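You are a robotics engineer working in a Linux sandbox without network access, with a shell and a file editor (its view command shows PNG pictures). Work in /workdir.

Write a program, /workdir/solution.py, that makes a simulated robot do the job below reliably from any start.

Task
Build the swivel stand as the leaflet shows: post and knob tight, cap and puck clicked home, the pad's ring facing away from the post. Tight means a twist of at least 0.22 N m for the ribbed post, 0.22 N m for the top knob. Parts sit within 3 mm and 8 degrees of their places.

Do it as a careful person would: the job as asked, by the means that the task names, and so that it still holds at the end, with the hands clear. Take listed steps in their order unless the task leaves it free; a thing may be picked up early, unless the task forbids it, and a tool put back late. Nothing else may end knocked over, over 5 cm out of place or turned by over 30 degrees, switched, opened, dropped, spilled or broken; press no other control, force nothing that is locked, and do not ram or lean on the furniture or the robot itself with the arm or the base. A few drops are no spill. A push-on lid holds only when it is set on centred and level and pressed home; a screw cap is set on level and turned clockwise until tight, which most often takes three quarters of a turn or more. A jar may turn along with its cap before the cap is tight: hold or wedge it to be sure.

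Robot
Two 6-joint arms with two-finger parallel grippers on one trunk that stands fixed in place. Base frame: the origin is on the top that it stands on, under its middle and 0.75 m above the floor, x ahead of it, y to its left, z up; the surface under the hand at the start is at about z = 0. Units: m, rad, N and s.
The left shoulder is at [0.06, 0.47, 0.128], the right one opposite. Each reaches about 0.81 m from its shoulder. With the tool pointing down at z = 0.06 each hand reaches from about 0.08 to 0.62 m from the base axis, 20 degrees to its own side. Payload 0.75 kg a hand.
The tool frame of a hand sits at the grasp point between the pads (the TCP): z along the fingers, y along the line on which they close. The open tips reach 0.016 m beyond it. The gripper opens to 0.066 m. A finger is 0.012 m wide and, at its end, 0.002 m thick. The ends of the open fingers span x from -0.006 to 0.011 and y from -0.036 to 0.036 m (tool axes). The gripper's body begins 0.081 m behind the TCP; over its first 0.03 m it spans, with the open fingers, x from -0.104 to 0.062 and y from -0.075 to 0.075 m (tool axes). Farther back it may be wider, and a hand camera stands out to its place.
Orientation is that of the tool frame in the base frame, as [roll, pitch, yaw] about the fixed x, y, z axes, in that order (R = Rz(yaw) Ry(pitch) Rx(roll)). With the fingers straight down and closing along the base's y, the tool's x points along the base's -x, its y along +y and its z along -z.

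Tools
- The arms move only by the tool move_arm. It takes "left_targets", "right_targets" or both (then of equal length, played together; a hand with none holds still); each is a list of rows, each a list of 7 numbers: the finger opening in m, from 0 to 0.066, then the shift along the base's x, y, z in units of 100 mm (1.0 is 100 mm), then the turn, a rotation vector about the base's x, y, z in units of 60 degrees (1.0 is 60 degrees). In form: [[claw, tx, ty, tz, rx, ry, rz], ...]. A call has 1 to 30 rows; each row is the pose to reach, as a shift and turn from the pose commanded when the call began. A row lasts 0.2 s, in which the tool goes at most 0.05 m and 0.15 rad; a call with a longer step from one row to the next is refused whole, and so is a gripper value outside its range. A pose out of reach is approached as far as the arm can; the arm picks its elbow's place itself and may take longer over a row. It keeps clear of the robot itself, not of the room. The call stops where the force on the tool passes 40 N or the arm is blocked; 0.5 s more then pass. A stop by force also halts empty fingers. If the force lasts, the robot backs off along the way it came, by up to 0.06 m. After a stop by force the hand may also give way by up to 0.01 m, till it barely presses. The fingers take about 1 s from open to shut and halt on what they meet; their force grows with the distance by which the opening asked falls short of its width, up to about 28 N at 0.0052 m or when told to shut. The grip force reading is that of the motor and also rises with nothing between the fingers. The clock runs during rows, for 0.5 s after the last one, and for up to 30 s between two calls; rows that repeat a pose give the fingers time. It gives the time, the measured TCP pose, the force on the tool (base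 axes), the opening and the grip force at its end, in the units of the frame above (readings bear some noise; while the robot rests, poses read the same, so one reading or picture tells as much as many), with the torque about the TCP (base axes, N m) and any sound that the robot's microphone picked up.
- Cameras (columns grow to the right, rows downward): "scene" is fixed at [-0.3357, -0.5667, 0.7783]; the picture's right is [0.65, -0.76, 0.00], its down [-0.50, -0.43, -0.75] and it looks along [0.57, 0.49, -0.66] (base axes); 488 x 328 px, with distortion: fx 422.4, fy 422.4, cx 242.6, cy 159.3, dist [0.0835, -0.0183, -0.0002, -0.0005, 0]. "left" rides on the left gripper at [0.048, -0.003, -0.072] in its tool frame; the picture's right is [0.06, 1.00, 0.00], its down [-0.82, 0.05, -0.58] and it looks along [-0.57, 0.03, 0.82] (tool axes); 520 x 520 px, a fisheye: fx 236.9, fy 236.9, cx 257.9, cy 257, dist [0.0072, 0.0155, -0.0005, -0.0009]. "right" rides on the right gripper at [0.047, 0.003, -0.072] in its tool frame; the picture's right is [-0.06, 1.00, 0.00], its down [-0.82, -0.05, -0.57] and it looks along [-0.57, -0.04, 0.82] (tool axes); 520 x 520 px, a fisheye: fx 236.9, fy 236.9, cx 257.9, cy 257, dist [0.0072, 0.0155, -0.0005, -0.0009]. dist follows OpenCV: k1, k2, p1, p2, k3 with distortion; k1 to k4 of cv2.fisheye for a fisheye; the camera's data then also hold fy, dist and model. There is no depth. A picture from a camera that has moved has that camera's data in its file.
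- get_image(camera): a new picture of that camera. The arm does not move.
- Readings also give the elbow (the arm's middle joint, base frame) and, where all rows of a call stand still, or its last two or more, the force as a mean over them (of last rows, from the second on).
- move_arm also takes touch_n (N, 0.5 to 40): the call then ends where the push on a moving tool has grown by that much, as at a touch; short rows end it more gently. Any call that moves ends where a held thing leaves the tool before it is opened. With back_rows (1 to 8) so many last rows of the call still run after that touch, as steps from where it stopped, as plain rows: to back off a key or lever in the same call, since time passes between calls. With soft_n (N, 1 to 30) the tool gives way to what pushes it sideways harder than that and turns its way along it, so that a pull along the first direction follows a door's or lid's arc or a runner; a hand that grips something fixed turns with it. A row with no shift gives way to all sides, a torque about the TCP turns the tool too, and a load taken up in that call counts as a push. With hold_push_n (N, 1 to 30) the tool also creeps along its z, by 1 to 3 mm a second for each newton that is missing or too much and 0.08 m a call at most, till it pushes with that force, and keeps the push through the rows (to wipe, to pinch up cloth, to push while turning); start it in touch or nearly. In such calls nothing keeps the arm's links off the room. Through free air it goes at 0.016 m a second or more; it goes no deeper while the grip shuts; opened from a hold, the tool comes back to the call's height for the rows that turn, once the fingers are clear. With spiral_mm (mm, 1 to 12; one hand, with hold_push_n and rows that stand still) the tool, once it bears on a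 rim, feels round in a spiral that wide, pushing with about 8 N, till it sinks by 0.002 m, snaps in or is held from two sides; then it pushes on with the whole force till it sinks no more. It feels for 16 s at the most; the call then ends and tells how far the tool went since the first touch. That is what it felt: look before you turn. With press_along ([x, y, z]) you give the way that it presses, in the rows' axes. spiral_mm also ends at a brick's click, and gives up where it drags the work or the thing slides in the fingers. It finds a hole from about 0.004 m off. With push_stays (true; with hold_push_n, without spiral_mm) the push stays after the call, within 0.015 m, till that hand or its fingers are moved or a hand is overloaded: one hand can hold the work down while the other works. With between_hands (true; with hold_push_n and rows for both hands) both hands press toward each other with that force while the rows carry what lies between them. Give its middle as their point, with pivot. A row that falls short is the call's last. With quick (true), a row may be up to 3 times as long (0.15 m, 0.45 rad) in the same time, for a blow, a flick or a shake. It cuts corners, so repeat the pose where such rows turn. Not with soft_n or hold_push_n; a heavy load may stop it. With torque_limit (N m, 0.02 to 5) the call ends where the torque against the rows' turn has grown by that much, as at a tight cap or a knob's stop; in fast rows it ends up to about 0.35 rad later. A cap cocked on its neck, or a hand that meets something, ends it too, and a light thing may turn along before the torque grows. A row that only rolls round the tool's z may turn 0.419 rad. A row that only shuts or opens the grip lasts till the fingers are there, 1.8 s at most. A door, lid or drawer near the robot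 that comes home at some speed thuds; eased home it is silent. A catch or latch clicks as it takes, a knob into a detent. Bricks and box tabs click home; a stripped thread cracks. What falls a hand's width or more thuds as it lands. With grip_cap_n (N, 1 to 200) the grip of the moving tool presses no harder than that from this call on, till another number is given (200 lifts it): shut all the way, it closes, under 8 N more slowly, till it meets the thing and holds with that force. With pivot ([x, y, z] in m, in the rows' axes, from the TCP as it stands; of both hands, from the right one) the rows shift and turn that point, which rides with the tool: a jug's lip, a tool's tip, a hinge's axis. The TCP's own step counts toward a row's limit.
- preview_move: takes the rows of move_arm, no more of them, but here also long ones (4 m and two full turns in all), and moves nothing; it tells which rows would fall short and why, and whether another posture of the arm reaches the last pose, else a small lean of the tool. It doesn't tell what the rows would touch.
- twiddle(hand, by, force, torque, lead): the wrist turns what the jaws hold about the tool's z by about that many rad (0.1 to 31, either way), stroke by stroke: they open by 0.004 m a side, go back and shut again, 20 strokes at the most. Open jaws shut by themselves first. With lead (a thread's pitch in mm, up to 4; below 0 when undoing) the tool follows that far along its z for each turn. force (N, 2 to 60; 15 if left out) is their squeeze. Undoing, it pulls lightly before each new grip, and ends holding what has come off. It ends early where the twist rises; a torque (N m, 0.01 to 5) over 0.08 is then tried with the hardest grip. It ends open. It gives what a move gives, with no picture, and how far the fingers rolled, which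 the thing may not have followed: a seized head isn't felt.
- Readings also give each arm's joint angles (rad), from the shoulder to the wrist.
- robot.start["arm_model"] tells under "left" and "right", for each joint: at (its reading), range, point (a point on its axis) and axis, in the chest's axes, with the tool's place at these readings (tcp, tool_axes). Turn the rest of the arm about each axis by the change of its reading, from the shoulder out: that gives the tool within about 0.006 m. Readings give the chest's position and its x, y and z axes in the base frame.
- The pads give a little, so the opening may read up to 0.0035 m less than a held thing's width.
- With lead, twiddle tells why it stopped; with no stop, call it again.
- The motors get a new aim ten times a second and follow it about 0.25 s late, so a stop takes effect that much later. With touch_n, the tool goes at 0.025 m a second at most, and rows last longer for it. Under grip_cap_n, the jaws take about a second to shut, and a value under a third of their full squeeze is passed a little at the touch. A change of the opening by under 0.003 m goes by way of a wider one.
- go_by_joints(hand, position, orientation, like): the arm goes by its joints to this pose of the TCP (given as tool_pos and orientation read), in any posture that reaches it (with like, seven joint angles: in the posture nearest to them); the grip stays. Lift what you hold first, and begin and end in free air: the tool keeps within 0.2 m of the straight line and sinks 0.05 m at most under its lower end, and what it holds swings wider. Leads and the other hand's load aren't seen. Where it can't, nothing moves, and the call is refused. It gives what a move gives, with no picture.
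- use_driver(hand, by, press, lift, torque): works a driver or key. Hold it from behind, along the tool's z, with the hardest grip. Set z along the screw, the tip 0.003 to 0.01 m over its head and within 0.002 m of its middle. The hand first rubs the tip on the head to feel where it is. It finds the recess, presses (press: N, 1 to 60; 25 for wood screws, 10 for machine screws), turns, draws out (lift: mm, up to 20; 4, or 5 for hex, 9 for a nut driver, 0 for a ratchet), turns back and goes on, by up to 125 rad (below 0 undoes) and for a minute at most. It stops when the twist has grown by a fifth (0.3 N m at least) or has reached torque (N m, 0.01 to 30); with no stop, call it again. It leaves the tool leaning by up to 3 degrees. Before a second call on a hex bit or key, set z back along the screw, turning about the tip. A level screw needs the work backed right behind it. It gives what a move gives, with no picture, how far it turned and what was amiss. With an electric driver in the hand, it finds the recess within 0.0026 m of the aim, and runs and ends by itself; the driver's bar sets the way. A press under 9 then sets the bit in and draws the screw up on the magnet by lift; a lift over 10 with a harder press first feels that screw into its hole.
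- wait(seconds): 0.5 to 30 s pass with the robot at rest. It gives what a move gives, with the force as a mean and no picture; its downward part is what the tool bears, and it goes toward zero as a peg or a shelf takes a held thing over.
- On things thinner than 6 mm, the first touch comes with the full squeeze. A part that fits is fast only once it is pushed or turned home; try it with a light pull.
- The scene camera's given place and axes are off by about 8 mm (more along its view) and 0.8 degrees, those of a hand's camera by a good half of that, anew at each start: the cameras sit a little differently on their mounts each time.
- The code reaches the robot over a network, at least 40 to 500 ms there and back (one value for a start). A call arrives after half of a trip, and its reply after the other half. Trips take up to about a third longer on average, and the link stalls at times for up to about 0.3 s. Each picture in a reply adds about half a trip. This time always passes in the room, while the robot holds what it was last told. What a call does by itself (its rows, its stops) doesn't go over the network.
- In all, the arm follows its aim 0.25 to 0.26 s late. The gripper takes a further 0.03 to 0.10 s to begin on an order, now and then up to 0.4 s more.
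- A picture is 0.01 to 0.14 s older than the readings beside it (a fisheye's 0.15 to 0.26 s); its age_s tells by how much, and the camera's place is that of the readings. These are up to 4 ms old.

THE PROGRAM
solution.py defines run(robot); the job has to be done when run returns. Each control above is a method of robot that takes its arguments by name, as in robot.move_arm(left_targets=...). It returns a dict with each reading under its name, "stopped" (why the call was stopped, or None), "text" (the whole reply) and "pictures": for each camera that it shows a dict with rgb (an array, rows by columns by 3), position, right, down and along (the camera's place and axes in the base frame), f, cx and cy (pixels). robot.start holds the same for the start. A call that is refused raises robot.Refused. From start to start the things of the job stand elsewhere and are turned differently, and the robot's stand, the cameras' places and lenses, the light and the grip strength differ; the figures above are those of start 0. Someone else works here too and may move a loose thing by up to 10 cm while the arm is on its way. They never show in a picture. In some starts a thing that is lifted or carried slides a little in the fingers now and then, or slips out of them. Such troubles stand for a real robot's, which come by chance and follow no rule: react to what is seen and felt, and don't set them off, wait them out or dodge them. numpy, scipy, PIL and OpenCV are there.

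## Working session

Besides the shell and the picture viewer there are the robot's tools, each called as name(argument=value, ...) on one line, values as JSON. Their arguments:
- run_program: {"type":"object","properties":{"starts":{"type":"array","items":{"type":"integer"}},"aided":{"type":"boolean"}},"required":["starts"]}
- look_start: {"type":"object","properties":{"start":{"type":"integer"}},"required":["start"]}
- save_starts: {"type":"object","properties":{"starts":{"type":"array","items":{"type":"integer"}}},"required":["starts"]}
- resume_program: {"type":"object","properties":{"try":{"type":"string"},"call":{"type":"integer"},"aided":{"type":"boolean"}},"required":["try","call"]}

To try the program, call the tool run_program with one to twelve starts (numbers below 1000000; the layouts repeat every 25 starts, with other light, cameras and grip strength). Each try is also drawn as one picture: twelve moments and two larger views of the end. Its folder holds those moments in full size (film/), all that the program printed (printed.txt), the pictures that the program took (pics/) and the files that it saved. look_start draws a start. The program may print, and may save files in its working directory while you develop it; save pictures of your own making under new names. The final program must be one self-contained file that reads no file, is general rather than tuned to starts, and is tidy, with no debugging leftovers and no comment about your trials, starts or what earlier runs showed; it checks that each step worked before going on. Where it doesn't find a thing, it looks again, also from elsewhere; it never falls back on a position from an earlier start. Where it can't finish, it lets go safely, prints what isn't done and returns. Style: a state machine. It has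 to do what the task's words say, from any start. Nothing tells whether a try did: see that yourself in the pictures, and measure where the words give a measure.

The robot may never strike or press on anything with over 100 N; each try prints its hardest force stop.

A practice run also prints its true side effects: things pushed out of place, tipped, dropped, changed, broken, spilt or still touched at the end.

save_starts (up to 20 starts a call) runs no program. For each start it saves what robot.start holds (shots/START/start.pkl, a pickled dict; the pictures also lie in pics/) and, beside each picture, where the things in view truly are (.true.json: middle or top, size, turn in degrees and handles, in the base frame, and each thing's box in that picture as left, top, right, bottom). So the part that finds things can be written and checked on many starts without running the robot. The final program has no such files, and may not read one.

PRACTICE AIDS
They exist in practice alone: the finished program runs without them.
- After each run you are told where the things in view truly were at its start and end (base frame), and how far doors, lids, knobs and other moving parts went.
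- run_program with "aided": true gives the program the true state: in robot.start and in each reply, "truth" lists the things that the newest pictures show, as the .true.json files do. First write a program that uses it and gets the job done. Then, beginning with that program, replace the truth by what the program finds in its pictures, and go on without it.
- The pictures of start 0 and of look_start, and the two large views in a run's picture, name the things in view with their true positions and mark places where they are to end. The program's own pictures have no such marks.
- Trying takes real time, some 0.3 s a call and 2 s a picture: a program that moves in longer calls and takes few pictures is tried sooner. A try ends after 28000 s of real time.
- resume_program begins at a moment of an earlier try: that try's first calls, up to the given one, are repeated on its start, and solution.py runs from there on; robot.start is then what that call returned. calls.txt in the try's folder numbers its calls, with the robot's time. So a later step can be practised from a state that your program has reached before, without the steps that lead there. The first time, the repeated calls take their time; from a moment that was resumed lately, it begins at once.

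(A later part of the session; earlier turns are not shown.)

```bash
cd /workdir && cat src/g_plan.py src/i_job.py
```

```text
# ---------------------------------------------------------------- the leaflet's steps

ANY_TURN = tuple(range(0, 360, 15))
LEANS = (0, 10, -10, 20, -20, 30, -30, 40, -40)


@dataclass(frozen=True)
class Grip:
    """How a part is held: the finger tips' place on it and its width there (mm), and the hand's headings.
    Some grips will only do for carrying it, not for fitting it."""
    tips: tuple
    width: float
    headings: tuple = ANY_TURN
    most_lean: float = 40
    fits: bool = True

    @property
    def opening(self):
        return min(OPEN, (self.width + 20) * MM)

    def tool(self, heading, lean, screw=False):
        """The tool's pose in the part's frame; what is to be screwed is held on the wrist's axis."""
        rise = 5 * (np.cos(lean * DEG) + abs(np.sin(lean * DEG)))
        pinch = pose((np.array(self.tips) + rise * UP) * MM, rz(heading * DEG) @ ry(-lean * DEG) @ DOWN)
        return pinch @ pose((0 if screw else -3 * MM, 0, -11 * MM))


GRIPS = {
    "plate": [Grip((0, 0, 26), 21.5)], "slug": [Grip((0, 0, 6.5), 27)], "cover": [Grip((0, 0, 27), 40, most_lean=30)],
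    "trim": [Grip((0, 0, 2), 41)], "post": [Grip((0, 0, 20), 38)], "glide": [Grip((0, 0, 2), 38)],
    "collar": [Grip((0, 0, 6), 47, (5, 95, 185, 275))], "knob": [Grip((0, 0, 4), 37.5)],
    "cradle": [Grip((0, 0, 16), 35.5)], "puck": [Grip((0, 0, 5.5), 27.5)], "cap": [Grip((0, 0, 2.5), 17.5)],
    "link": [Grip((0, 0, 4), 21, (0, 180))] + [Grip((x, 0, 4), 17, (0, 180), fits=False) for x in (-45, -72)],
    "socket": [Grip((0, 0, 22), 20, (0, 180)), Grip((0, 0, 22), 31.5, (90, 270))],
    "pad": [Grip((0, 0, 103), 7.5, (0, 180))],
}
# The stand is carried by the topmost thing that is fixed to its plate, once the named part is on.
STAND_GRIPS = {"knob": Grip((0, 0, 127), 37.5), "post": Grip((0, 0, 123), 6.5), "cover": Grip((0, 0, 49), 6.5)}


@dataclass(eq=False)
class Step:
    """A part goes onto its carrier from above. Sizes in mm: its seat there, and the heights above the seat
    at which it has to find its way onto a pin or into a hole. A frail carrier must not be pushed on."""
    name: str
    kind: str
    carrier: str
    seat: tuple
    entries: tuple
    turns: tuple = ANY_TURN
    fixing: str = "rests"
    frail: bool = False
    body: Body = None
    done: bool = False
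    moves: int = 0
    setbacks: int = 0
    silent_presses: int = 0

    def nearest_seat(self, local):
        """The right pose on the carrier that is nearest to the given one."""
        yaws = [yaw_of(local)] if self.turns == ANY_TURN else np.array(self.turns) * DEG
        return pose(np.array(self.seat) * MM, rz(min(yaws, key=lambda yaw: abs(wrap(yaw - yaw_of(local))))))

    def sits(self, above=2.5):
        """Whether the part is square on its seat, or at most that many mm above it."""
        if not (self.body and self.body.parent and self.body.parent.kind == self.carrier):
            return False
        error = twist_between(self.nearest_seat(self.body.local), self.body.local)
        return norm(error[:2]) < 2.5 * MM and error[2] < above * MM and norm(error[3:]) < 7 * DEG


def leaflet_steps():
    return [Step(f"slug {k + 1}", "slug", "plate", (*at, 8), (4.5,)) for k, at in enumerate(POCKETS)] + [
        Step("cover", "cover", "plate", (0, 0, 5), (55, 24)),
        Step("trim ring", "trim", "plate", (0, 0, 39), (21, 6.5)),
        Step("post", "post", "plate", (0, 0, 47), (13,), fixing="screws"),
        Step("lower glide ring", "glide", "post", (0, 0, 40), (46, 32)),
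        Step("collar", "collar", "post", (0, 0, 48), (38, 24)),
        Step("upper glide ring", "glide", "post", (0, 0, 66), (20, 6)),
        Step("knob", "knob", "post", (0, 0, 73.7), (12.5,), fixing="screws"),
        Step("cradle", "cradle", "collar", (*ROUND_PIN, 10), (13,)),
        Step("link", "link", "collar", (*SQUARE_PIN, 10.3), (24, 15), turns=(0,)),
        Step("puck", "puck", "cradle", (0, 0, 21.5), (4,), fixing="clicks"),
        Step("cap", "cap", "collar", (*SQUARE_PIN, 26.3), (8,), fixing="clicks"),
        Step("socket", "socket", "link", (*LINK_PIN, 16), (11,), turns=(0, 180), frail=True),
        Step("pad", "pad", "socket", (0, 0, 14), (22, 12), turns=(0,), frail=True)]


PAD_IN_HOLDER = Step("pad", "pad", "holder", (0, 0, 7), (21,), turns=(0, 180))


# ---------------------------------------------------------------- keeping clear of things

WALL_X, WALL_Y = 0.705, 0.612
PASSING, CLOSE = 14 * MM, 2.5 * MM


def lattice(low, high, step):
    """Points on the surface of a box, from mm."""
    axes = [np.linspace(a, b, int(np.ceil((b - a) / step)) + 1) for a, b in zip(low, high)]
    points = np.array(list(itertools.product(*axes)))
    return points[(np.isclose(points, low) | np.isclose(points, high)).any(1)] * MM


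HAND_BODY = np.vstack([lattice((-45, -80, -125), (66, 80, -76), 23), lattice((30, -22, -76), (72, 22, -54), 22),
                       lattice((-107, -40, -100), (-45, 40, -78), 23), lattice((-130, -40, -160), (-45, 40, -108), 28),
                       lattice((-50, -50, -250), (50, 50, -150), 50)])
FINGER_BODY = np.array([(x, y, 16 - back) for back in (0, 5, 11, 18, 26, 36, 48, 62, 78)
                        for x in np.linspace(-1.5 - 0.37 * back, 9 + 0.22 * back, 3)
                        for y in (0, min(2.5 + 0.47 * back, 40))]) * MM


@lru_cache
def hand_points(opening):
    return np.vstack([HAND_BODY] + [finger_points(FINGER_BODY, opening, side) for side in (1, -1)])


def surface_points(solids):
    return np.vstack([s.points(np.c_[rim, np.full(len(rim), level), np.zeros(len(rim))])[0]
                      for s in solids for rim in [s.rim(0.012)] for level in (0, 1)])


def clearance(points, bodies, far=0.05):
    """The least distance from the points to the bodies, the walls, the mast and the arms' feet."""
    least = min(far, WALL_X - points[:, 0].max(), WALL_Y - points[:, 1].max())
    low, high = points.min(0) - far, points.max(0) + far
    for body in bodies + FURNITURE:
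        T = body.T
        box_corners = apply(T, body.corners)
        first, last = box_corners.min(0), box_corners.max(0)
        if (first < high).all() and (last > low).all():
            near = points[((points > first - far) & (points < last + far)).all(1)]
            for solid in body.solids:
                least = solid.distance(apply(inverse(T @ solid.frame), near)).min(initial=least)
    return least


FURNITURE = [Body("mast", [disc(56, 0, 30, DARK), disc(32, 0, 1000, DARK)], pose())] + [
    Body("foot", [box((102, 102), 75, 0, 20, DARK), disc(72, 0, 170, DARK)], pose(SHOULDER[hand] * [1, 1, 0])) for hand in HANDS]


def posture_margin(arm, q):
    """Below zero where a joint is beyond its limit or the upper arm leans back too near the wall."""
    corner = SHOULDER[arm.hand] + rz(SIDE[arm.hand] * q[0])[:, 0] * 0.3 * np.sin(q[1])
    return min((q - JOINT_MIN).min(), (JOINT_MAX - q).min(), 10 * (WALL_Y - 0.065 - corner[1]))


def pose_cost(arm, T, rise, points, obstacles, reserve=1.0):
    """How awkward it is to come down from that far above onto the pose T; infinite where it can't be done
    with some reach and room in reserve."""
    postures = [arm.joints(shifted(T, height * UP)) for height in (0, rise)]
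    margin = min(posture_margin(arm, q) for q in postures)
    if margin < 0.06 * min(reserve, 1):
        return np.inf
    swept = np.array([apply(T, points) + height * UP for height in np.arange(0, rise + 0.01, 0.015)])
    tips, rest = (clearance(np.vstack(swept[:, (points[:, 2] > -3 * MM) == tip]), obstacles, 0.02) for tip in (True, False))
    if min(tips, rest) < CLOSE * reserve or swept[..., 2].min() < 0:
        return np.inf
    return (0.25 * abs(postures[0][5]) + abs(postures[0][3]) + 6 * max(0, 0.35 - margin)
            + 120 * max(0, 0.01 - tips) + 1e4 * (0.02 - rest) ** 2)


def viewpoint(arm, place, across, hands, bodies):
    """A pose from which the arm's camera sees the place well against the table, looking square to the vector
    across and clear of the other hand at each of its stations; None if there is none."""
    spots = place + np.array(list(itertools.product((-15, 15), (-15, 15), (-10, 25)))) * MM
    ahead, points, best, least = place - SHOULDER[arm.hand], hand_points(OPEN), None, np.inf
    for distance, swing, slope in itertools.product(np.arange(0.15, 0.34, 0.03), range(-75, 76, 15), (20, 35)):
        facing = rz(np.arctan2(ahead[1], ahead[0]) + swing * DEG)
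        eye = place - distance * (facing @ ry(slope * DEG))[:, 0]
        cost = 20 * distance + 0.01 * (slope + abs(swing)) + (facing[:, 0] @ across) ** 2
        if cost < least:
            hidden = cast(bodies, eye, unit(spots - eye))[0] < norm(spots - eye) - 0.04
            cost += 3 * hidden.mean() + 1.5 * (1 - on_free_table(ground(pose(eye), unit(spots - eye), 0)).mean())
        for lean, roll in itertools.product((10, 25, 40), range(-90, 91, 30)) if cost < least else ():
            T = pose(eye, facing @ ry(-lean * DEG) @ DOWN @ rz(roll * DEG)) @ pose(-arm.mount[:3, 3])
            sights = unit(apply(inverse(T @ arm.mount), np.vstack([spots, place * [1, 1, 0]])))
            shown = sample(arm.view, arm.lens.project(sights), cv2.INTER_NEAREST) * (sights[:, 2] > 0.5)
            total = cost + 6 * (1 - shown.mean()) + 3 * (1 - sights[:, 2].mean())
            if shown.mean() > 0.7 and total < least and arm.joints(T)[0] < 1.6 and clearance(apply(T, points), hands) > 0.035:
                total += 0.5 * pose_cost(arm, shifted(T, -0.02 * UP), 0.06, points, bodies, 8)
                if total < least:
                    best, least = T, total
    return best


def hand_pose(hand, x, y, z, heading, lean=0):
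    """A pose of the left hand with the fingers down, or its mirror image for the right."""
    return pose((x, -SIDE[hand] * y, z), rz(-SIDE[hand] * heading * DEG) @ ry(-lean * DEG) @ DOWN)


def find_route(arm, goal, points, obstacles, floor):
    """Joint angles along a way to the goal on which the points of the hand stay clear, or None. Ways that
    cross the table above the height floor are preferred."""
    start, dice = arm.T, np.random.default_rng(0)
    wanted = min([PASSING] + [clearance(apply(T, points), obstacles) - MM for T in (start, goal)])
    least_margin = min(0, posture_margin(arm, arm.q))

    def raised(T, height):
        return shifted(T, max(0, height - T[2, 3]) * UP)

    def detour():
        share, bearing, reach = dice.uniform(), dice.uniform(0, 1.5), dice.uniform(0.28, 0.48)
        via = hand_pose(arm.hand, 0.06 + reach * np.cos(bearing), 0.47 - reach * np.sin(bearing), dice.uniform(0.08, 0.3), -bearing / DEG)
        roll = SIDE[arm.hand] * (share * arm.q[5] + (1 - share) * arm.joints(goal)[5])
        return [shifted(start, dice.choice([0, 0.04, 0.1]) * UP), via @ pose(R=rz(roll)),
                shifted(goal, dice.choice([0, 0.04, 0.1]) * UP), goal]

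    def length(way):
        places = np.array([T[:3, 3] for T in [start] + way])
        legs, too_low = np.diff(places, axis=0), np.minimum(places[1:, 2], places[:-1, 2]) < floor + hang
        return norm(legs).sum() + 0.05 * len(way) + (too_low & (norm(legs[:, :2]) > 0.03)).any()

    hang = start[2, 3] - apply(start, points)[:, 2].min()
    ways = [[raised(start, z), raised(goal, z), goal] for z in np.arange(min(start[2, 3], goal[2, 3]), 0.32, 0.02)]
    for way in sorted(ways + [detour() for _ in range(250)], key=length):
        path = [arm.q]
        for T in way:
            path += arm.line(path[-1], T)
        if min(posture_margin(arm, q) for q in path) >= least_margin:
            swept = np.vstack([apply(arm.true_pose(q), points) for q in path])
            if swept[:, 2].min() > min(0.008, apply(start, points)[:, 2].min() - MM) and clearance(swept, obstacles, PASSING) >= wanted:
                return path[1:]
    return None


# ---------------------------------------------------------------- the state machine

SMALL = ("slug",) * 4 + ("trim", "glide", "glide", "puck", "cap", "knob")
# Things are sought in these rounds, the large ones first.
KIT = (SCENERY, ("plate", "cover", "collar", "link"), SMALL + ("post", "cradle", "socket"))
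SITES = [p for p in itertools.product(np.arange(0.18, 0.27, 0.01), np.arange(-0.06, 0.02, 0.01), [0])
         if norm(p[:2] - SHOULDER["right"][:2]) < 0.495 and norm(p[:2] - SHOULDER["left"][:2]) < 0.53]
KEEP_OUT = {"slug": 0.086, "cover": 0.08, "trim": 0.09, "post": 0.11, "link": 0.13, "socket": 0.13}
MOST_TRIES = 14


def upright_at(places):
    return [pose(place, rz(a * DEG)) for place in places for a in ANY_TURN]


class Job(Fitter):
    """Each state is a method that does its work and gives the next state."""

    def __init__(self, robot):
        super().__init__(robot)
        self.site, self.move, self.overview = None, None, []

    @property
    def step(self):
        return next((step for step in self.steps if not step.done), None)

    def loose(self):
        return [body for body in self.others(self.part("plate")) if body.kind in GRIPS]

    def blockers(self, site):
        return [body for body in self.loose()
                if norm(apply(body.T, surface_points(body.solids))[:, :2] - site[:2]).min() < KEEP_OUT.get(body.kind, 0.105)]

    def free_places(self, body, arms):
        """Poses for the body on one free spot after another, the roomiest and nearest first."""
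        others = self.others(body) + [Body("site", [disc(110, 0, 20, DARK)], pose(self.site))]
        outline, start = surface_points(body.solids), body.T[:3, 3]
        turned = [turned_on_table(body.solids, a * DEG) for a in ANY_TURN]
        enough = norm(apply(turned[0], outline)[:, :2]).max() + 0.04

        def merit(spot):
            room, head_room = clearance(spot[None], others, enough), clearance(spot[None] + 0.11 * UP, others, 0.15)
            return 12 * room + 4 * head_room - norm(spot - start)

        spots, offered = [SHOULDER[arm.hand] * [1, 1, 0] + reach * rz(SIDE[arm.hand] * bearing)[:, 0] for arm in arms
                          for reach in np.arange(0.26, 0.48, 0.03) for bearing in np.arange(0, 1.4, 0.08)], [start]
        for spot in sorted(spots, key=merit, reverse=True):
            if norm(np.array(offered) - spot).min() > 0.06:
                offered.append(spot)
                yield [shifted(T, spot) for T in turned if clearance(apply(T, outline) + spot, others) > 0.015]

    def plan_aside(self, body):
        """A move of the body to a free spot, or else of a neighbour that may be in the way."""
        crowd = sorted(self.loose(), key=lambda other: norm(other.T[:3, 3] - body.T[:3, 3]))[:3]
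        moves = (self.plan_move(other, places) for other in crowd if self.plan_move(other, [other.T])
                 for places in itertools.islice(self.free_places(other, self.arms), 8) if other.kind != "pad")
        return next(filter(None, moves), None)

    def reopen_popped(self):
        """If fewer parts are clicked home than should be, the likeliest one is to be pressed again."""
        home = [step for step in reversed(self.steps) if step.fixing == "clicks" and step.done]
        suspect = min(home, key=lambda step: step.silent_presses, default=None)
        if home and self.sounds.count("snap") - self.sounds.count("pop") < len(home) and suspect.silent_presses < 2:
            suspect.done = False

    # ---- states

    def survey(self):
        world, photos = self.world, self.overview
        self.park(self.arms[1])
        for arm in self.arms:
            for view in VIEWS:
                self.travel(arm, hand_pose(arm.hand, *view))
                photos.append(self.photograph(arm))
            self.park(arm)
        world.calibrate(photos)
        for kind in sum(KIT, ()):
            world.lose(Body(kind, SHAPES[kind], pose()))
        self.stow_pad(Body("pad", SHAPES["pad"], pose()))
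        for rounds in ([SMALL + ("plate", "cover")], KIT):
            for body in world.bodies:
                body.missed = not body.parent
            for kinds in rounds:
                self.locate([body for body in world.bodies if body.kind in kinds], photos, 0.45)
            for photo in photos:
                world.absorb([photo])
        return self.plan

    def tell_ring(self):
        holder = self.part("holder")
        if not ring_is_in_front(self.part("pad"), self.overview):
            self.world.put(holder, None, holder.T @ pose(R=rz(np.pi)), spread(2, 2))
        return self.tell_puck

    def tell_puck(self):
        """The puck is shaped much like a slug, but it is white from every side, and steel only where it mirrors
        a lamp. Discs that leave a doubt are looked at from the side."""
        world = self.world
        discs = [body for body in world.bodies if body.kind in ("slug", "puck")]
        whiteness = {body: dimmest(body, world.bodies, self.overview) for body in discs}
        for arm, body in itertools.product(self.arms, sorted(discs, key=whiteness.get)):
            if min(whiteness[body], sorted(whiteness.values())[-2]) > 0.68:
                if self.watch(arm, body.T[:3, 3], np.zeros(3), [Body("hand", HAND_SOLIDS, self.mate(arm).T)]):
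                    self.look(arm)
                    whiteness[body] = min(whiteness[body], dimmest(body, world.bodies, [self.photograph(arm)]))
                    self.park(arm)
        note("   whiteness", [(body.kind, round(float(w), 2)) for body, w in whiteness.items()])  # DEV
        puck, whitest = self.part("puck"), max(discs, key=whiteness.get)
        for body, T in ((puck, whitest.T), (whitest, puck.T)):
            world.put(body, None, T, spread(2, 2))
        self.overview = []
        return self.plan

    def search(self):
        """Look from one place after another, the nearest first, until the missed thing is found."""
        body = self.world.missed()[0]
        views = [(arm, hand_pose(arm.hand, *view)) for arm in self.arms for view in VIEWS]
        for arm, view in sorted(views, key=lambda v: norm(apply(v[1], (-0.08, 0, 0.2)) - body.T[:3, 3])):
            if clearance(apply(view, hand_points(OPEN)), self.world.bodies) > 0.03:
                self.park(self.mate(arm))
                self.travel(arm, view, OPEN)
                self.look(arm)
            if not body.missed:
                return self.plan
        print(f"The {body.kind} can't be found.")
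        return self.finish

    def plan(self):
        checkpoint(self, "plan")  # DEV
        self.reopen_popped()
        plate, step = self.part("plate"), self.step
        if self.world.missed():
            return self.search
        if self.overview:
            return self.tell_ring
        if step is None or step.setbacks > MOST_TRIES:
            return self.finish
        if self.site is None:
            self.site = min(map(np.array, SITES), key=lambda p: len(self.blockers(p)) + norm(p - (0.21, -0.01, 0)))
        if norm(plate.T[:3, 3] - self.site) > 0.022:
            blockers = self.blockers(self.site)
            self.move = self.plan_aside(blockers[0]) if blockers else self.plan_move(plate, self.stand_goals(self.site))
        else:
            goals = self.goals(step)
            step.body = step.body or min((b for b in self.loose() if b.kind == step.kind), key=lambda b: norm(b.T[:3, 3] - goals[0][:3, 3]))
            self.move = self.plan_move(step.body, goals, step) or self.plan_aside(step.body)
        step.moves += 1
        if not self.move or step.moves > MOST_TRIES:
            note("SETBACK", "no way")  # DEV
            print(f"No way is found to go on with the {step.name}.")
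            return self.finish
        return self.take

    def take(self):
        move, step = self.move, self.move.step
        self.grasp(move)
        move.sounds_before = len(self.sounds)
        if step and step.fixing != "rests" and step.sits(above=step.entries[0] - 1.5):
            move.seat, move.eyes = step.nearest_seat(move.body.local), (move.arm,)
            return self.tighten if step.fixing == "screws" else self.click
        self.lift(move)
        return self.fit if step else self.put_down

    def put_down(self):
        self.park(self.mate(self.move.arm))
        self.set_down(self.move.arm, self.move.body, self.move.goals)
        note("   set down", truth_offset(self.move.body))  # DEV
        return self.plan

    def put_back(self):
        """Return the held part to where it lay, or to a free spot, so that it can be gripped anew."""
        move = self.move
        if move.body.kind == "pad":
            move.step = replace(PAD_IN_HOLDER, body=move.body)
            return self.fit
        origin, outline = standing(move.origin), surface_points(move.body.solids)
        free = clearance(apply(origin, outline), self.others(move.body)) > 0.01
        move.step, move.goals = None, [origin] * int(free) + next(self.free_places(move.body, [move.arm]))
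        return self.put_down

    def fit(self):
        checkpoint(self, "fit")  # DEV
        move = self.move
        if move.step in self.steps and (move.tries > 2 or self.part("plate").missed or not move.held_well()):
            return self.put_back
        self.bring(move)
        self.insert(move)
        return {"rests": self.let_go, "screws": self.tighten, "clicks": self.click}[move.step.fixing]

    def tighten(self):
        self.screw(self.move)
        return self.let_go

    def click(self):
        move = self.move
        for force in (12, 19, 26):
            if not self.has_clicked(move):
                move.arm.press(force)
                note("   press", force, move.arm.T[2, 3] * 1e3, move.arm.reply[move.arm.hand + "_force"])  # DEV
        if not self.has_clicked(move):
            if self.held(move.arm):
                raise Setback(f"the {move.body.kind} does not click")
            move.step.silent_presses += 1
        return self.let_go

    def let_go(self):
        move = self.move
        if move.body.kind == "socket":
            move.seat = pose(move.seat[:3, 3])  # It is the same either way round, and the pad's turn counts from it.
        move.arm.press(5 if move.step.fixing == "clicks" else 0)
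        self.release(move.arm, move.body, self.part(move.step.carrier), move.seat)
        return self.check

    def check(self):
        body, step, seat = self.move.body, self.move.step, self.move.seat
        stuck = [shifted(seat, height * MM * UP) for height in np.arange(0, step.entries[-1] + 3, 4)]
        seen = self.look(*self.move.eyes, guesses={body: (stuck + strayed(body)[0], spread(1, 4, 2, 3))})
        note("   seen", seen[body], twist_between(seat, body.local) * 1e3, true_of(body.kind, body.T[:3, 3]))  # DEV
        if seen[body] < 0.2 < seen[self.part("plate")]:
            self.world.lose(body)
        if seen[body] < 0.2 or not step.sits():
            raise Setback(f"the {step.name} does not sit right")
        step.done = True
        return self.plan

    def recover(self):
        """Get the hands clear and look; then go on with the part that is still held, if any."""
        move, step = self.move, self.step or self.steps[-1]
        step.setbacks += 1
        if step.setbacks > MOST_TRIES + 3:
            return self.finish
        for arm in self.arms:
            self.get_clear(arm)
        if not self.world.bodies:
            return self.survey
        self.look(*self.arms)
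        if not move or not self.held(move.arm):
            return self.plan
        move.tries += 1
        return self.fit if move.step else self.put_back if move.tries > 2 else self.put_down

    def finish(self):
        """Set down whatever is still held, and take the hands away."""
        for arm in self.arms:
            load = self.held(arm)
            if load:
                arm.sink(load.T[2, 3] + 5 * MM)
                self.release(arm, load, None, load.T)
        for arm in self.arms:
            self.park(arm)

    def work(self, state):
        while state:
            try:
                state = state()
            except (Setback, self.arms[0].robot.Refused) as trouble:
                note("SETBACK", trouble)  # DEV
                if False:  # DEV
                    print(f"Setback: {trouble}.")  # DEDENT
                state = None if state == self.finish else self.recover


def run(robot):
    job = Job(robot)
    job.work(job.survey)
    undone = [step.name for step in job.steps if not step.done]
    print(f"Not done: {', '.join(undone)}." if undone else "The stand is built.")
```

```bash
cd /workdir && cat src/h_task.py; cat dev.py build.py
```

```text
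# ---------------------------------------------------------------- handling parts

PARK = (0.33, 0.47, 0.24, 0)
VIEWS = ((0.20, 0.10, 0.21, -80), (0.31, 0.04, 0.2, -50), (0.42, 0.13, 0.21, 0, 8), (0.45, 0.28, 0.21, -60),
         (0.47, 0.42, 0.21, 10, 8), (0.30, 0.42, 0.21, 60), (0.33, 0.22, 0.22, 0), (0.19, 0.19, 0.2, -50, -8))
HOVER, CRUISE, DAB, SHALLOW = 15 * MM, 0.1, 4 * MM, 5 * MM
TIGHT, LONGEST_THREAD = 0.33, 50
PLAY = {"collar": spread(0.4, 2.5, 0.5, 0.7), "cradle": spread(0.4, 0, 0.5, 1.2),
        "link": spread(0.4, 2, 0.5, 1.5), "socket": spread(0.4, 2, 0.5, 1.5)}
HAND_SOLIDS = [box((98, 80), 0, -160, -76, DARK, at=(-32, 0)), box((30, 45), 0, -76, -20, DARK),
               box((50, 50), 0, -250, -160, DARK)]
ROLLING_HAND = [disc(136, -160, -76, DARK)]


@dataclass
class Move:
    """A part, the arm that takes it with the tool's pose on it, where it lay and where it may end."""
    body: Body
    arm: Arm
    grip: Grip
    tool: np.ndarray
    origin: np.ndarray
    goals: list
    step: Step = None
    seat: np.ndarray = None
    eyes: tuple = ()
    tries: int = 0
    sounds_before: int = 0

    def held_well(self):
        """Whether the part still lies in the fingers as it should for being fitted."""
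        error = twist_between(inverse(self.tool), self.body.local)
        if self.step.fixing == "screws":
            return norm(error[3:5]) < 3.5 * DEG and norm(error[:2]) < 3 * MM
        fingers_too_low = self.step.entries[0] * MM < SHALLOW and error[2] < -2.5 * MM
        return norm(error[3:5]) < 13 * DEG and not fingers_too_low


def collar_headings(place):
    """The collar's turns at which the right arm reaches the parts that go onto it."""
    away = place - SHOULDER["right"]
    return np.arctan2(away[1], away[0]) - np.array([90, 75]) * DEG


def top_of(body):
    return apply(body.T, body.corners)[:, 2].max()


class Fitter:
    """What the two hands can do with the parts."""

    def __init__(self, robot):
        self.steps, self.sounds, self.clues = leaflet_steps(), [], []
        self.arms = [Arm(robot, hand, self.sounds) for hand in HANDS]
        self.world = World(self.arms)

    def part(self, kind):
        return next((body for body in self.world.bodies if body.kind == kind), None)

    def held(self, arm):
        return next((body for body in self.world.bodies if body.parent is arm), None)

    def others(self, body):
        return self.world.without([body])

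    def mate(self, arm):
        return self.arms[arm is self.arms[0]]

    def grips(self, body):
        carried = [other.kind for other in self.world.group(body) if other is not body]
        return next(([grip] for kind, grip in STAND_GRIPS.items() if kind in carried), GRIPS[body.kind])

    def locate(self, bodies, photos, least):
        """Seek the bodies in the photos; tells whether any was found."""
        world = self.world
        found = Search(world.without(world.missed()), photos).find([world.lumped(body) for body in bodies], least)
        for k, T in found.items():
            world.put(bodies[k], None, T, spread(4, 4))
        return bool(found)

    def photograph(self, arm):
        photo, mate = arm.photograph(), self.mate(arm)
        for points in [HAND_BODY] + [finger_points(FINGER_BODY, mate.width, side) for side in (1, -1)]:
            photo.blank_out(apply(mate.T, points))
        return photo

    def look(self, *arms, **hints):
        """Take a photo with each arm, and seek in them whatever is missed; gives each body's agreement."""
        world, photos = self.world, [self.photograph(arm) for arm in arms]
        seen = world.absorb(photos, **hints)
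        self.clues = self.clues[-2:] + photos if world.missed() else []
        if self.clues and self.locate(world.missed(), self.clues, 0.58):
            return world.absorb(photos, **hints)
        return seen

    def jog_stand(self):
        """Allow for what a touch may have done to the stand."""
        self.world.loosen(self.part("plate"), spread(0.5, 0.5))
        for step in self.steps:
            if step.done:
                play = PLAY.get(step.kind, spread(0.4, 0, 0.5, 0.4))
                self.world.rattle(step.body, step.nearest_seat(step.body.local), play)

    def stow_pad(self, pad):
        """Take the pad to be in its holder; that is looked at before it is gripped."""
        holder = self.part("holder")
        self.world.put(pad, holder, PAD_IN_HOLDER.nearest_seat(inverse(holder.T) @ pad.T), spread(1, 1, 0.3, 1.5))

    def has_clicked(self, move):
        return self.sounds[move.sounds_before:][-1:] == ["snap"]

    def route(self, arm, goal, opening):
        load, points, floor = self.held(arm), hand_points(max(arm.width, opening or 0)), CRUISE
        if load:
            points = np.vstack([points, apply(load.local, surface_points(self.world.lumped(load).solids))])
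            floor = max([top_of(self.world.lumped(body)) + PASSING for body in self.world.missed()], default=0)
        return find_route(arm, goal, points, self.others(load) + [Body("hand", HAND_SOLIDS, self.mate(arm).T)], floor)

    def travel(self, arm, goal, opening=None):
        if not arm.anchored:
            arm.anchor()
        path = self.route(arm, goal, opening)
        if path is None:
            raise Setback(f"the {arm.hand} arm finds no free way")
        arm.opening, arm.hover = arm.opening if opening is None else opening, 0.0
        arm.follow(path)
        arm.hover = goal[2, 3]

    def watch(self, arm, place, across, hands):
        """Take the arm's camera to where it sees the place from the side; tells whether it got there."""
        view = viewpoint(arm, place, across, hands, self.others(self.held(self.mate(arm))))
        if view is None or not self.route(arm, view, OPEN):
            return False
        self.travel(arm, view, OPEN)
        note("   watch", (apply(view, arm.mount[:3, 3]) - place) * 1e3, arm.q)  # DEV
        return True

    def withdraw(self, arm):
        """Rise straight to the height at which the hand arrived."""
        arm.go(shifted(arm.T, max(arm.hover - arm.T[2, 3], HOVER) * UP), pace=0.5)

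    def get_clear(self, arm):
        """After a setback: note a lost part, open the fingers unless they hold one, and rise."""
        load = self.held(arm)
        arm.press(0)
        if load and arm.width < 2.5 * MM:
            (self.stow_pad if load.kind == "pad" else self.world.lose)(load)
        if not arm.opening and not self.held(arm):
            arm.open_to(arm.width + 12 * MM)
        if arm.T[2, 3] < (arm.hover or 0.19) - 8 * MM:
            self.withdraw(arm)

    def park(self, arm):
        home = hand_pose(arm.hand, *PARK)
        if norm(arm.T[:3, 3] - home[:3, 3]) > 0.04:
            self.travel(arm, home)

    def goals(self, step):
        seat = self.part(step.carrier).T @ pose(np.array(step.seat) * MM)
        turns = collar_headings(seat[:3, 3]) - yaw_of(seat) if step.kind == "collar" else np.array(step.turns) * DEG
        return [seat @ pose(R=rz(a)) for a in turns]

    def rise(self, step):
        """How far above its seat a part arrives: clear of its carrier, and of the knob beside it."""
        carrier, knob = self.part(step.carrier), self.part("knob")
        tops = [top_of(body) for body in (carrier, knob) if body is carrier or body.parent and body is not step.body]
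        return max(max(tops) - apply(carrier.T, np.array(step.seat) * MM)[2], step.entries[0] * MM) + HOVER

    def stand_goals(self, site):
        plate, collar = self.part("plate"), self.part("collar")
        if not collar.rests_on(plate):
            return upright_at([site])
        return [pose(site, rz(a + yaw_of(plate.T) - yaw_of(collar.T))) for a in collar_headings(site)]

    def plan_move(self, body, goals, step=None):
        """The best arm and grip for taking the body to one of the goals, or None."""
        screw, rise = bool(step) and step.fixing == "screws", self.rise(step) if step else HOVER
        obstacles, best, least = self.others(body), None, np.inf
        beside = obstacles + [other for other in self.world.group(body) if other.kind not in (body.kind, "post", "knob")]
        for lean, grip, arm in itertools.product((0,) if screw else LEANS, self.grips(body), self.arms):
            if abs(lean) > grip.most_lean or step and not grip.fits or least < 0.06 * abs(lean) + 0.3:
                continue
            wide, narrow, known = hand_points(grip.opening), hand_points((grip.width + 8) * MM), {}
            for heading in grip.headings:
                tool = grip.tool(heading, lean, screw)
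                cost = pose_cost(arm, body.T @ tool, 0.04, wide, beside) + 0.06 * abs(lean)
                for goal in goals if cost < least else ():
                    key = ((goal @ tool).round(3) + 0.0).tobytes()
                    if key not in known:
                        known[key] = pose_cost(arm, shifted(goal @ tool, 3 * MM * UP), rise, narrow, obstacles)
                    if cost + known[key] < least:
                        best, least = Move(body, arm, grip, tool, body.T, goals, step), cost + known[key]
        return best

    def grasp(self, move):
        arm, body, grip, tool = move.arm, move.body, move.grip, move.tool
        self.park(self.mate(arm))
        rise = top_of(self.world.lumped(body)) - apply(body.T, np.array(grip.tips) * MM)[2] + HOVER
        if body.parent:
            rise = max(rise, top_of(body.parent) - body.T[2, 3] + HOVER)
        self.travel(arm, shifted(body.T @ tool, rise * UP), grip.opening)
        self.world.loosen(body, spread(2, 2))
        seen = self.look(arm)[body] > SEEN
        if not seen and not body.parent:
            self.world.lose(body)
        if not seen or norm((body.T - move.origin)[:3, 3]) > 0.012:
            raise Setback(f"the {body.kind} is not where it was")
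        arm.settle(shifted(body.T @ tool, rise * UP), PINCH, 5 * MM, 10 * MM)
        arm.approach(body.T @ tool, PINCH, 8 * MM)
        arm.line_up(body.T @ tool, PINCH, 1.2 * MM)
        arm.swing_to(PINCH, apply(body.T @ tool, PINCH)[2])
        arm.open_to(0)
        note("pick", body.kind, arm.hand, "lean", tilt_of(tool) / DEG, "width", arm.width, "off", twist_between(inverse(tool), inverse(arm.T) @ body.T) * 1e3)  # DEV
        if abs(arm.width - grip.width * MM) > 4.5 * MM:
            raise Setback(f"the fingers missed the {body.kind}")

    def lift(self, move):
        arm, body = move.arm, move.body
        local, wanted, tips = inverse(arm.T) @ body.T, inverse(move.tool), np.array(move.grip.tips) * MM
        between_pads = shifted(wanted, (apply(local, tips) - apply(wanted, tips)) * [1, 0, 1])
        self.world.put(body, arm, between_pads, spread(1, 2, 0.7, 1.5))
        self.withdraw(arm)
        seen = self.look(arm)
        note("   in hand", seen.get(body), twist_between(wanted, body.local) * 1e3)  # DEV
        if seen[body] < 0.25:
            raise Setback(f"the {body.kind} is not seen in the fingers")

    def best_goal(self, arm, body, goals, rise):
        points, obstacles = hand_points(arm.width + 8 * MM), self.others(body)
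        costs = [pose_cost(arm, shifted(goal @ inverse(body.local), 5 * MM * UP), rise - 5 * MM, points, obstacles, 0) for goal in goals]
        if not np.isfinite(min(costs)):
            raise Setback(f"the {body.kind} can't be brought to its place as it is held")
        return goals[np.argmin(costs)]

    def release(self, arm, body, parent, local):
        arm.open_to(arm.width + 12 * MM)
        self.world.put(body, parent, local, spread(0.7, 2, 1, 1) if parent else spread(2, 3))
        arm.hover = arm.T[2, 3] + top_of(self.world.lumped(body)) + HOVER - apply(arm.T, FINGER_BODY)[:, 2].min()
        self.jog_stand()
        self.withdraw(arm)

    def set_down(self, arm, body, goals):
        goal = self.best_goal(arm, body, goals, HOVER)
        self.travel(arm, shifted(goal @ inverse(body.local), 0.02 * UP))
        self.world.loosen(body, 2 * SLIP)
        self.look(arm)
        arm.go(shifted(goal @ inverse(body.local), -2.5 * MM * UP), pace=0.25, free=False)
        arm.press(0)
        self.release(arm, body, None, standing(body.T))
        self.look(arm)

    def tool_at(self, move, height):
        """The tool's pose when the held part is that far above its seat."""
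        return shifted(self.part(move.step.carrier).T @ move.seat @ inverse(move.body.local), height * UP)

    def offset(self, move):
        return (move.body.T - self.part(move.step.carrier).T @ move.seat)[:3, 3]

    def bring(self, move):
        """Take the part above its seat, and the other hand to where it can watch from the side."""
        arm, step, mate = move.arm, move.step, self.mate(move.arm)
        rise = self.rise(step)
        goal = self.best_goal(arm, move.body, self.goals(step), rise)
        move.seat = inverse(self.part(step.carrier).T) @ goal
        hands = [Body("hand", HAND_SOLIDS, self.tool_at(move, height)) for height in (0, rise)]
        if step.fixing == "screws":
            hands.append(Body("hand", ROLLING_HAND, hands[0].T))
        if clearance(apply(mate.T, HAND_BODY), hands) < 0.025:
            self.park(mate)
        self.travel(arm, self.tool_at(move, rise))
        move.eyes, place = (arm,), goal[:3, 3] + step.entries[-1] * MM * UP
        # A hand's own camera tells least along the tool's x; past the pad it sees nothing of the seat.
        for across in (3 * hands[0].T[:3, :2] if step.kind == "pad" else hands[0].T[:3, :1]).T:
            slip = 2.5 if len(move.eyes) == 1 else 0
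            if self.watch(mate, place, across, hands):
                move.eyes = (arm, mate)
            self.observe(move, slip, doubted=move.body)

    def observe(self, move, slip, doubted=None):
        """Look at the held part and its carrier, and make sure that it can still go on."""
        body, carrier = move.body, self.part(move.step.carrier)
        self.jog_stand()
        self.world.loosen(body, slip * SLIP)
        seen = self.look(*move.eyes, doubted=doubted)
        note("      look", seen[body], seen[carrier], self.offset(move) * 1e3, truth_offset(body, carrier))  # DEV
        if seen[carrier] < 0.2 or norm(self.offset(move)[:2]) > 0.015:
            raise Setback(f"the {carrier.kind} is not where it was")
        if seen[body] < 0.2 or not move.held_well():
            raise Setback(f"the {body.kind} has shifted in the fingers")
        self.best_goal(move.arm, body, [carrier.T @ move.seat], self.offset(move)[2] + HOVER)

    @staticmethod
    def coax(arm):
        """Push and wriggle, so that a bevel that rests on a rim slides in."""
        arm.press(11)
        for twist in (0.1, -0.2, 0.1):
            arm.roll_to(arm.roll + twist)
        arm.press(4)

    def find_entry(self, move, entry, within):
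        """Dab the part down, round about where its way in should be, until it sinks below that height."""
        arm, body = move.arm, move.body
        arm.approach(self.tool_at(move, entry), body.local[:3, 3], min(7 * MM, self.offset(move)[2] - entry))
        arm.line_up(self.tool_at(move, entry), body.local[:3, 3], 3 * within)
        self.observe(move, 0.5)
        for attempt in range(10):
            foot, aside = body.local[:3, 3], 0.45 * MM * np.sqrt(max(0, attempt - 1)) * rz(2.4 * attempt)[:, 0]
            aim = shifted(self.tool_at(move, entry), aside)
            arm.line_up(aim, foot, within)
            arm.swing_down(foot, apply(aim, foot)[2] + 1.5 * MM)
            before = self.offset(move)  # DEV
            arm.swing_on(foot, apply(aim, foot)[2] - DAB)
            note("   peck", before * 1e3, self.offset(move) * 1e3, "entry", entry * 1e3, "F", arm.reply[arm.hand + "_force"])  # DEV
            if entry < SHALLOW and self.offset(move)[2] > entry - DAB / 2 and norm(self.offset(move)[:2]) < 1.5 * MM:
                self.coax(arm)
                note("   coax", self.offset(move) * 1e3)  # DEV
            self.observe(move, 0.7, doubted=body if attempt else None)
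            if self.offset(move)[2] < entry - DAB / 2 or self.has_clicked(move):
                return
        raise Setback(f"the {move.step.name} does not go on")

    def insert(self, move):
        arm, body, step = move.arm, move.body, move.step
        arm.settle(self.tool_at(move, self.offset(move)[2]), body.local[:3, 3], 4 * MM, 10 * MM)
        for entry in step.entries:
            self.find_entry(move, entry * MM, (0.4 if entry == step.entries[-1] or step.frail else 1.2) * MM)
        if step.frail:
            arm.swing_on(body.local[:3, 3], body.T[2, 3] - self.offset(move)[2] + 2.5 * MM)
            self.observe(move, 1)
        elif step.entries[-1] * MM > SHALLOW:
            arm.go(self.tool_at(move, -3 * MM), pace=0.2, free=False)
        note("   down", self.offset(move) * 1e3, "F", arm.reply[arm.hand + "_force"])  # DEV
        if step.fixing == "rests" and self.offset(move)[2] > max(6, step.entries[-1] / 2) * MM:
            raise Setback(f"the {step.name} sticks on its way down")

    def free_rolls(self, arm, body):
        """The least and the most that the wrist can roll to where it is."""
        points, obstacles, ends = np.vstack([HAND_BODY]), self.others(body), []
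        for way in (-1, 1):
            angle = arm.roll
            while way * angle < 2.6 and clearance(apply(arm.T @ pose(R=rz(angle + way * 0.1 - arm.roll)), points), obstacles) > 0.01:
                angle += way * 0.1
            ends.append(angle)
        return ends

    def stroke(self, arm, last, running):
        """Roll clockwise under a light push; tells whether the twist grew to tight over the running ones.
        For the last twist a harder push keeps the stand from turning along."""
        arm.press(9)
        while arm.roll < last - 0.01:
            free, torque = np.median(running), arm.roll_to(min(arm.roll + 0.375, last))
            note("      roll", arm.roll, torque, arm.T[:3, 3] * 1e3, arm.reply[arm.hand + "_force"], true_of("plate", 0)[2], true_of("collar", 0)[2])  # DEV
            running.append(min(torque, 0.15))
            if torque > free + 0.15:
                arm.press(21)
                torques = [torque]
                while len(torques) < 12 and arm.roll < last + 0.2 and torques[-1] > free + 0.1:
                    torques.append(arm.roll_to(arm.roll + 0.05))
                    if len(torques) > 3 and np.mean(torques[-3:]) > free + TIGHT:
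                        note("      twist", torques, true_of("plate", 0)[2], arm.reply[arm.hand + "_force"])  # DEV
                        return True
                note("      twist", torques, true_of("plate", 0)[2], arm.reply[arm.hand + "_force"])  # DEV
        return False

    def screw(self, move):
        """Turn the part down its thread, stroke by stroke, until it is tight."""
        arm, body, carrier = move.arm, move.body, self.part(move.step.carrier)
        world, plate, running = self.world, self.part("plate"), [0.1]
        first, last = self.free_rolls(arm, body)
        above = arm.T[2, 3] - body.T[2, 3]
        for _ in range(int(LONGEST_THREAD / max(last - first, 1)) + 2):
            height = arm.T[2, 3] - above - (carrier.T @ move.seat)[2, 3]
            world.put(body, carrier, shifted(move.seat, height * UP), spread(0.3, 0, 1))
            before, tight = arm.T, self.stroke(arm, last, running)
            arm.press(0)
            moved = (arm.T - before)[:3, 3]
            plate.local, body.local = shifted(plate.local, moved * [1, 1, 0]), shifted(body.local, moved * UP)
            world.loosen(plate, spread(2, 3))
            note("   stroke", height * 1e3, moved * 1e3, true_of(body.kind, 0))  # DEV
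            if tight:
                return
            arm.open_to(arm.width + 12 * MM)
            arm.roll_to(first)
            if not self.look(*move.eyes)[plate] > SEEN:
                raise Setback("the stand has moved")
            upright = rz(yaw_of(arm.T[:3, :3] @ DOWN)) @ DOWN
            arm.settle(pose(body.T[:3, 3] + above * UP, upright), np.zeros(3), 0.8 * MM, 1.5 * MM)
            arm.open_to(0)
        raise Setback(f"the {body.kind} does not come tight")
import glob,pickle,sys,time
for f in sorted(glob.glob('/workdir/src/*.py')): exec(compile(open(f).read(),f,'exec'))
np.set_printoptions(precision=2,suppress=True,linewidth=200)
def readpose(r,h): return pose(r[h+'_tool_pos'],Rotation.from_euler('xyz',r[h+'_orientation']).as_matrix())
def campose(p): 
    U,_,V=np.linalg.svd(np.stack([p['right'],p['down'],p['along']],1)); return pose(p['position'],U@V)
def sheet(ims,cols,path='/workdir/tmp/a.png'):
    ims=list(ims)
    while len(ims)%cols: ims.append(np.zeros_like(ims[0]))
    cv2.imwrite(path,np.vstack([np.hstack(ims[i:i+cols]) for i in range(0,len(ims),cols)]))
def overlay(rgb,lens,cam,E,k=2,gamma=0.6):
    im=cv2.resize((255*(rgb[...,::-1]/255.)**gamma).astype(np.uint8),None,fx=k,fy=k,interpolation=cv2.INTER_CUBIC)
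    for b,e in E.items():
        u=lens.project(apply(inverse(cam)@b.T,e.points)); r=e.errors(cam,b.T)
        for (x,y),v in zip((u+.5)*k-.5,r): cv2.circle(im,(int(x*16),int(y*16)),16,(0,255,0) if abs(v)<.6 else (0,255,255) if abs(v)<1.2 else (0,0,255),-1,cv2.LINE_AA,4)
    return im
def crop_overlay(rgb,lens,cam,E,b,n=400,pad=12):
    u=lens.project(apply(inverse(cam)@b.T,E[b].points)) if len(E[b].points) else lens.project(apply(inverse(cam)@b.T,np.zeros((1,3))))
    c=(u.max(0)+u.min(0))/2; h=(u.max(0)-u.min(0)).max()/2+pad; k=n/2/h
    M=np.array([[k,0,n/2-k*c[0]],[0,k,n/2-k*c[1]]])
    im=cv2.warpAffine((255*(rgb[...,::-1]/255.)**.6).astype(np.uint8),M,(n,n),flags=cv2.INTER_CUBIC)
    for bb,e in E.items():
        u=lens.project(apply(inverse(cam)@bb.T,e.points)); r=e.errors(cam,bb.T)
        for (x,y),v in zip(u*k+M[:,2],r): cv2.circle(im,(int(x*16),int(y*16)),18,(0,255,0) if abs(v)<.6 else (0,255,255) if abs(v)<1.2 else (0,0,255),-1,cv2.LINE_AA,4)
    return im[::-1,::-1].copy()
MOVES=[]
def trace_move(arm,start,goal,heading,run,free):
    MOVES.append(dict(h=arm.hand,start=start,goal=goal,heading=heading,run=run,free=free,q=arm.q,aim=arm.aim.copy(),bias=arm.bias.copy(),slack=arm.slack.copy(),F=np.r_[arm.reply[arm.hand+'_force'],arm.reply[arm.hand+'_torque']],t=arm.reply['clock']))
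class Rec:
    "records every call, so that a try can be replayed offline"
    def __init__(s,robot,n=0):
        s.r=robot; s.start=robot.start; s.Refused=robot.Refused; s.n=n; s.f=open('rec.pkl','wb'); s.truth=robot.start.get('truth'); s.dump('start',{},robot.start)
    def dump(s,name,kw,r):
        r=dict(r); r['pictures']={c:{**p,'rgb':cv2.imencode('.png',p['rgb'])[1]} for c,p in (r.get('pictures') or {}).items()}
        pickle.dump((s.n,name,kw,r),s.f); s.f.flush()
    def __getattr__(s,name):
        if name.startswith('_') or name in('r',): raise AttributeError(name)
        def call(**kw):
            r=getattr(s.r,name)(**kw); s.n+=1; s.dump(name,kw,r)
            if r.get('truth'): s.truth=r['truth']
            for line in r['text'].split('\n'):
                if name!='get_image' and not re.match(r'(clock|left_|right_|chest|stops so far|(left|right) joints allow)',line): note('      TEXT',line[:200])
            return r
        return call
    def __getstate__(s): return {'n':s.n}
    def __setstate__(s,d): s.__dict__.update(d)
def load_rec(d):
    f=open(d+'/rec.pkl','rb'); out=[]
    while True:
        try: out.append(pickle.load(f))
        except Exception: return out
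def decoded(r):
    r=dict(r); r['pictures']={c:{**p,'rgb':cv2.imdecode(p['rgb'],1)} for c,p in r['pictures'].items()}; return r
class Replay:
    Refused=KeyError
    def __init__(s,d,n=None):
        s.L=load_rec(d); s.start=decoded(s.L[0][3]); s.n0=s.L[0][0]; s.n=s.n0 if n is None else n
    def __getattr__(s,name):
        if name.startswith('_') or name=='L': raise AttributeError(name)
        def call(**kw):
            s.n+=1; n,nm,k,r=s.L[s.n-s.n0]; assert nm==name,(n,nm,name); return decoded(r)
        return call
def trace_photo(*a): pass
NAMES={'round base plate':'plate','steel slug':'slug','base cover':'cover','silver trim ring':'trim','white glide ring':'glide','two armed collar':'collar','pinned link':'link','pad socket':'socket','ring marked pad':'pad','watch cradle':'cradle','ribbed post':'post','top knob':'knob','red pin cap':'cap','white watch puck':'puck'}
def truth_bodies(T):
    B=[]
    for t in T:
        if t['name'] not in NAMES: continue
        k=NAMES[t['name']]; R=rz(t['yaw']*DEG); B.append(Body(k,SHAPES[k],pose(np.r_[t['centre'][:2],t['foot_top_z'][0]]+R[:,0]*{'collar':-0.0155,'link':0.0445}.get(k,0),R)))
    return B
def survey_of(d,n=16):
    R=Replay(d); A={h:Arm(R,h) for h in HANDS}; P=[]
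    for k,name,kw,r in R.L:
        if name=='get_image' and len(P)<n: R.n=k-1; P.append(A[kw['camera']].photograph())
    import json
    return World(list(A.values())),P,truth_bodies(json.load(open(f'/workdir/shots/{int(d.split("start")[-1])%25}/pics/000_scene.true.json'))['things'])
import os,re
LOG=None
def note(*a):
    global LOG
    if LOG is None: LOG=open('notes.txt','w') if '/runs/' in os.getcwd() else sys.stdout
    print(f'[{ROBOT[0].n if ROBOT else ""}]',*[round(float(x),3) if isinstance(x,float) else x for x in a],file=LOG,flush=True)
ROBOT=[]
def trace_photo(views,ag):
    if ROBOT and '/runs/' in os.getcwd():
        for i,(photo,edges) in enumerate(views.items()):
            with open('looks.pkl','ab') as f: pickle.dump((ROBOT[0].n-len(views)+1+i,photo.camera,[(b.kind,b.T,isinstance(b.parent,Arm),e.points.astype('f'),e.errors(photo.camera,b.T).astype('f'),ag.get(b)) for b,e in edges.items()]),f)
def true_of(kind,near):
    T=[t for t in (ROBOT[0].truth or []) if NAMES.get(t['name'])==kind]
    if T:
        t=min(T,key=lambda t:norm(np.array(t['centre'])-near)); return t['centre'],t['foot_top_z'],t['yaw'],t['tilt']
    return (None,)*4
def checkpoint(obj,tag):
    if obj.overview: return
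    pickle.dump(obj,open(f'ck_{ROBOT[0].n}.pkl','wb')); note('CHECKPOINT',tag)
def upgrade(J,d):
    if not hasattr(J,'sounds'): J.sounds=['snap']*sum(s.done and s.fixing=='clicks' for s in J.steps); J.overview=[]
    for a in J.arms:
        a.sounds=J.sounds
        if not hasattr(a,'lens'):
            a.lens=Lens(pickle.load(open(f'/workdir/runs/{d}/rec.pkl','rb'))[3]['pictures'][a.hand]); a.view=free_view(a.lens,a.mount,OPEN,(520,520))
def restore(robot,d,n):
    obj=pickle.load(open(f'/workdir/runs/{d}/ck_{n}.pkl','rb')); robot=Rec(robot,n); ROBOT[:]=[robot]
    for a in obj.arms: a.robot=robot
    upgrade(obj,d)
    return obj
def show_looks(d,ns,cols=3,n=520,crop=None,dots=True):
    R={k:r for k,name,kw,r in load_rec(d) if name=='get_image'}; L={}; f=open(d+'/looks.pkl','rb')
    while True:
        try: x=pickle.load(f); L[x[0]]=x
        except Exception: break
    ims=[]
    for k in ns:
        k=max(j for j in R if j<=k); p=list(decoded(R[k])['pictures'].values())[0]; lens=Lens(p); cx,cy,h=crop or (260,260,260); s=n/2/h; M=np.array([[-s,0,n/2+s*cx],[0,-s,n/2+s*cy]])
        im=cv2.warpAffine((255*(p['rgb'][...,::-1]/255.)**.65).astype(np.uint8),M,(n,n),flags=cv2.INTER_CUBIC)
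        if k in L and dots:
            for kind,T,held,pts,err,ag in L[k][2]:
                for (x,y),v in zip(lens.project(apply(inverse(L[k][1])@T,pts))*-s+M[:,2],err): cv2.circle(im,(int(x*16),int(y*16)),13,(0,255,0) if abs(v)<.6 else (0,255,255) if abs(v)<1.2 else (0,0,255),-1,cv2.LINE_AA,4)
        cv2.putText(im,str(k),(3,18),0,.6,(0,255,255),1); ims.append(im)
    sheet(ims,cols)

def truth_offset(body,other=None):
    def err(body):
        B=[b for b in truth_bodies(ROBOT[0].truth or []) if b.kind==body.kind]
        return (body.T-min(B,key=lambda b:norm(b.T[:3,3]-body.T[:3,3])).T)[:3,3] if B else np.nan*UP
    return 'err '+str(((err(body)-(err(other) if other else 0))*1e3).round(1))+f' tilt {tilt_of(body.T)/DEG:.1f}/{true_of(body.kind,body.T[:3,3])[3]}'
def resumed(robot,d,n):
    J=restore(robot,d,n)
    for old,new in zip(J.steps,leaflet_steps()):
        for k in ('seat','entries','turns','fixing','carrier','frail'): setattr(old,k,getattr(new,k))
    for b in J.world.bodies: b.solids=SHAPES[b.kind]
    return J
def joint_margin(hand,T):
    q=joints_for(hand,T); return min((q-JOINT_MIN).min(),(JOINT_MAX-q).min())
import glob,re,ast,sys
out=[]
for f in sorted(glob.glob('/workdir/src/*.py')):
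    for line in open(f).read().split('\n')[:-1]:
        if line.endswith('# DEV'): continue
        if line.endswith('  # DEDENT'): line=line[4:-len('  # DEDENT')]
        out.append(line)
s='\n'.join(out)+'\n'; tree=ast.parse(s)
open(sys.argv[1] if len(sys.argv)>1 else '/workdir/solution.py','w').write(s)
words=re.findall(r'\w+',s)
names=[n.name for n in ast.walk(tree) if isinstance(n,(ast.FunctionDef,ast.ClassDef))]+[n.id for n in ast.walk(tree) if isinstance(n,ast.Name)]+[n.attr for n in ast.walk(tree) if isinstance(n,ast.Attribute) and isinstance(n.ctx,ast.Store)]
import builtins
print('lines',len(out),'long',sum(len(l)>120 for l in out),'used once',sorted({n for n in names if words.count(n)==1 and not hasattr(builtins,n)}))
for f in ast.walk(tree):
    if isinstance(f,ast.FunctionDef):
        N=[n for n in ast.walk(f) if isinstance(n,ast.Name)]
        un={n.id for n in N if isinstance(n.ctx,ast.Store)}|{a.arg for a in f.args.args}
        un-={n.id for n in N if isinstance(n.ctx,ast.Load)}|{'_','self'}
        if un: print('unused in',f.name,un)
```

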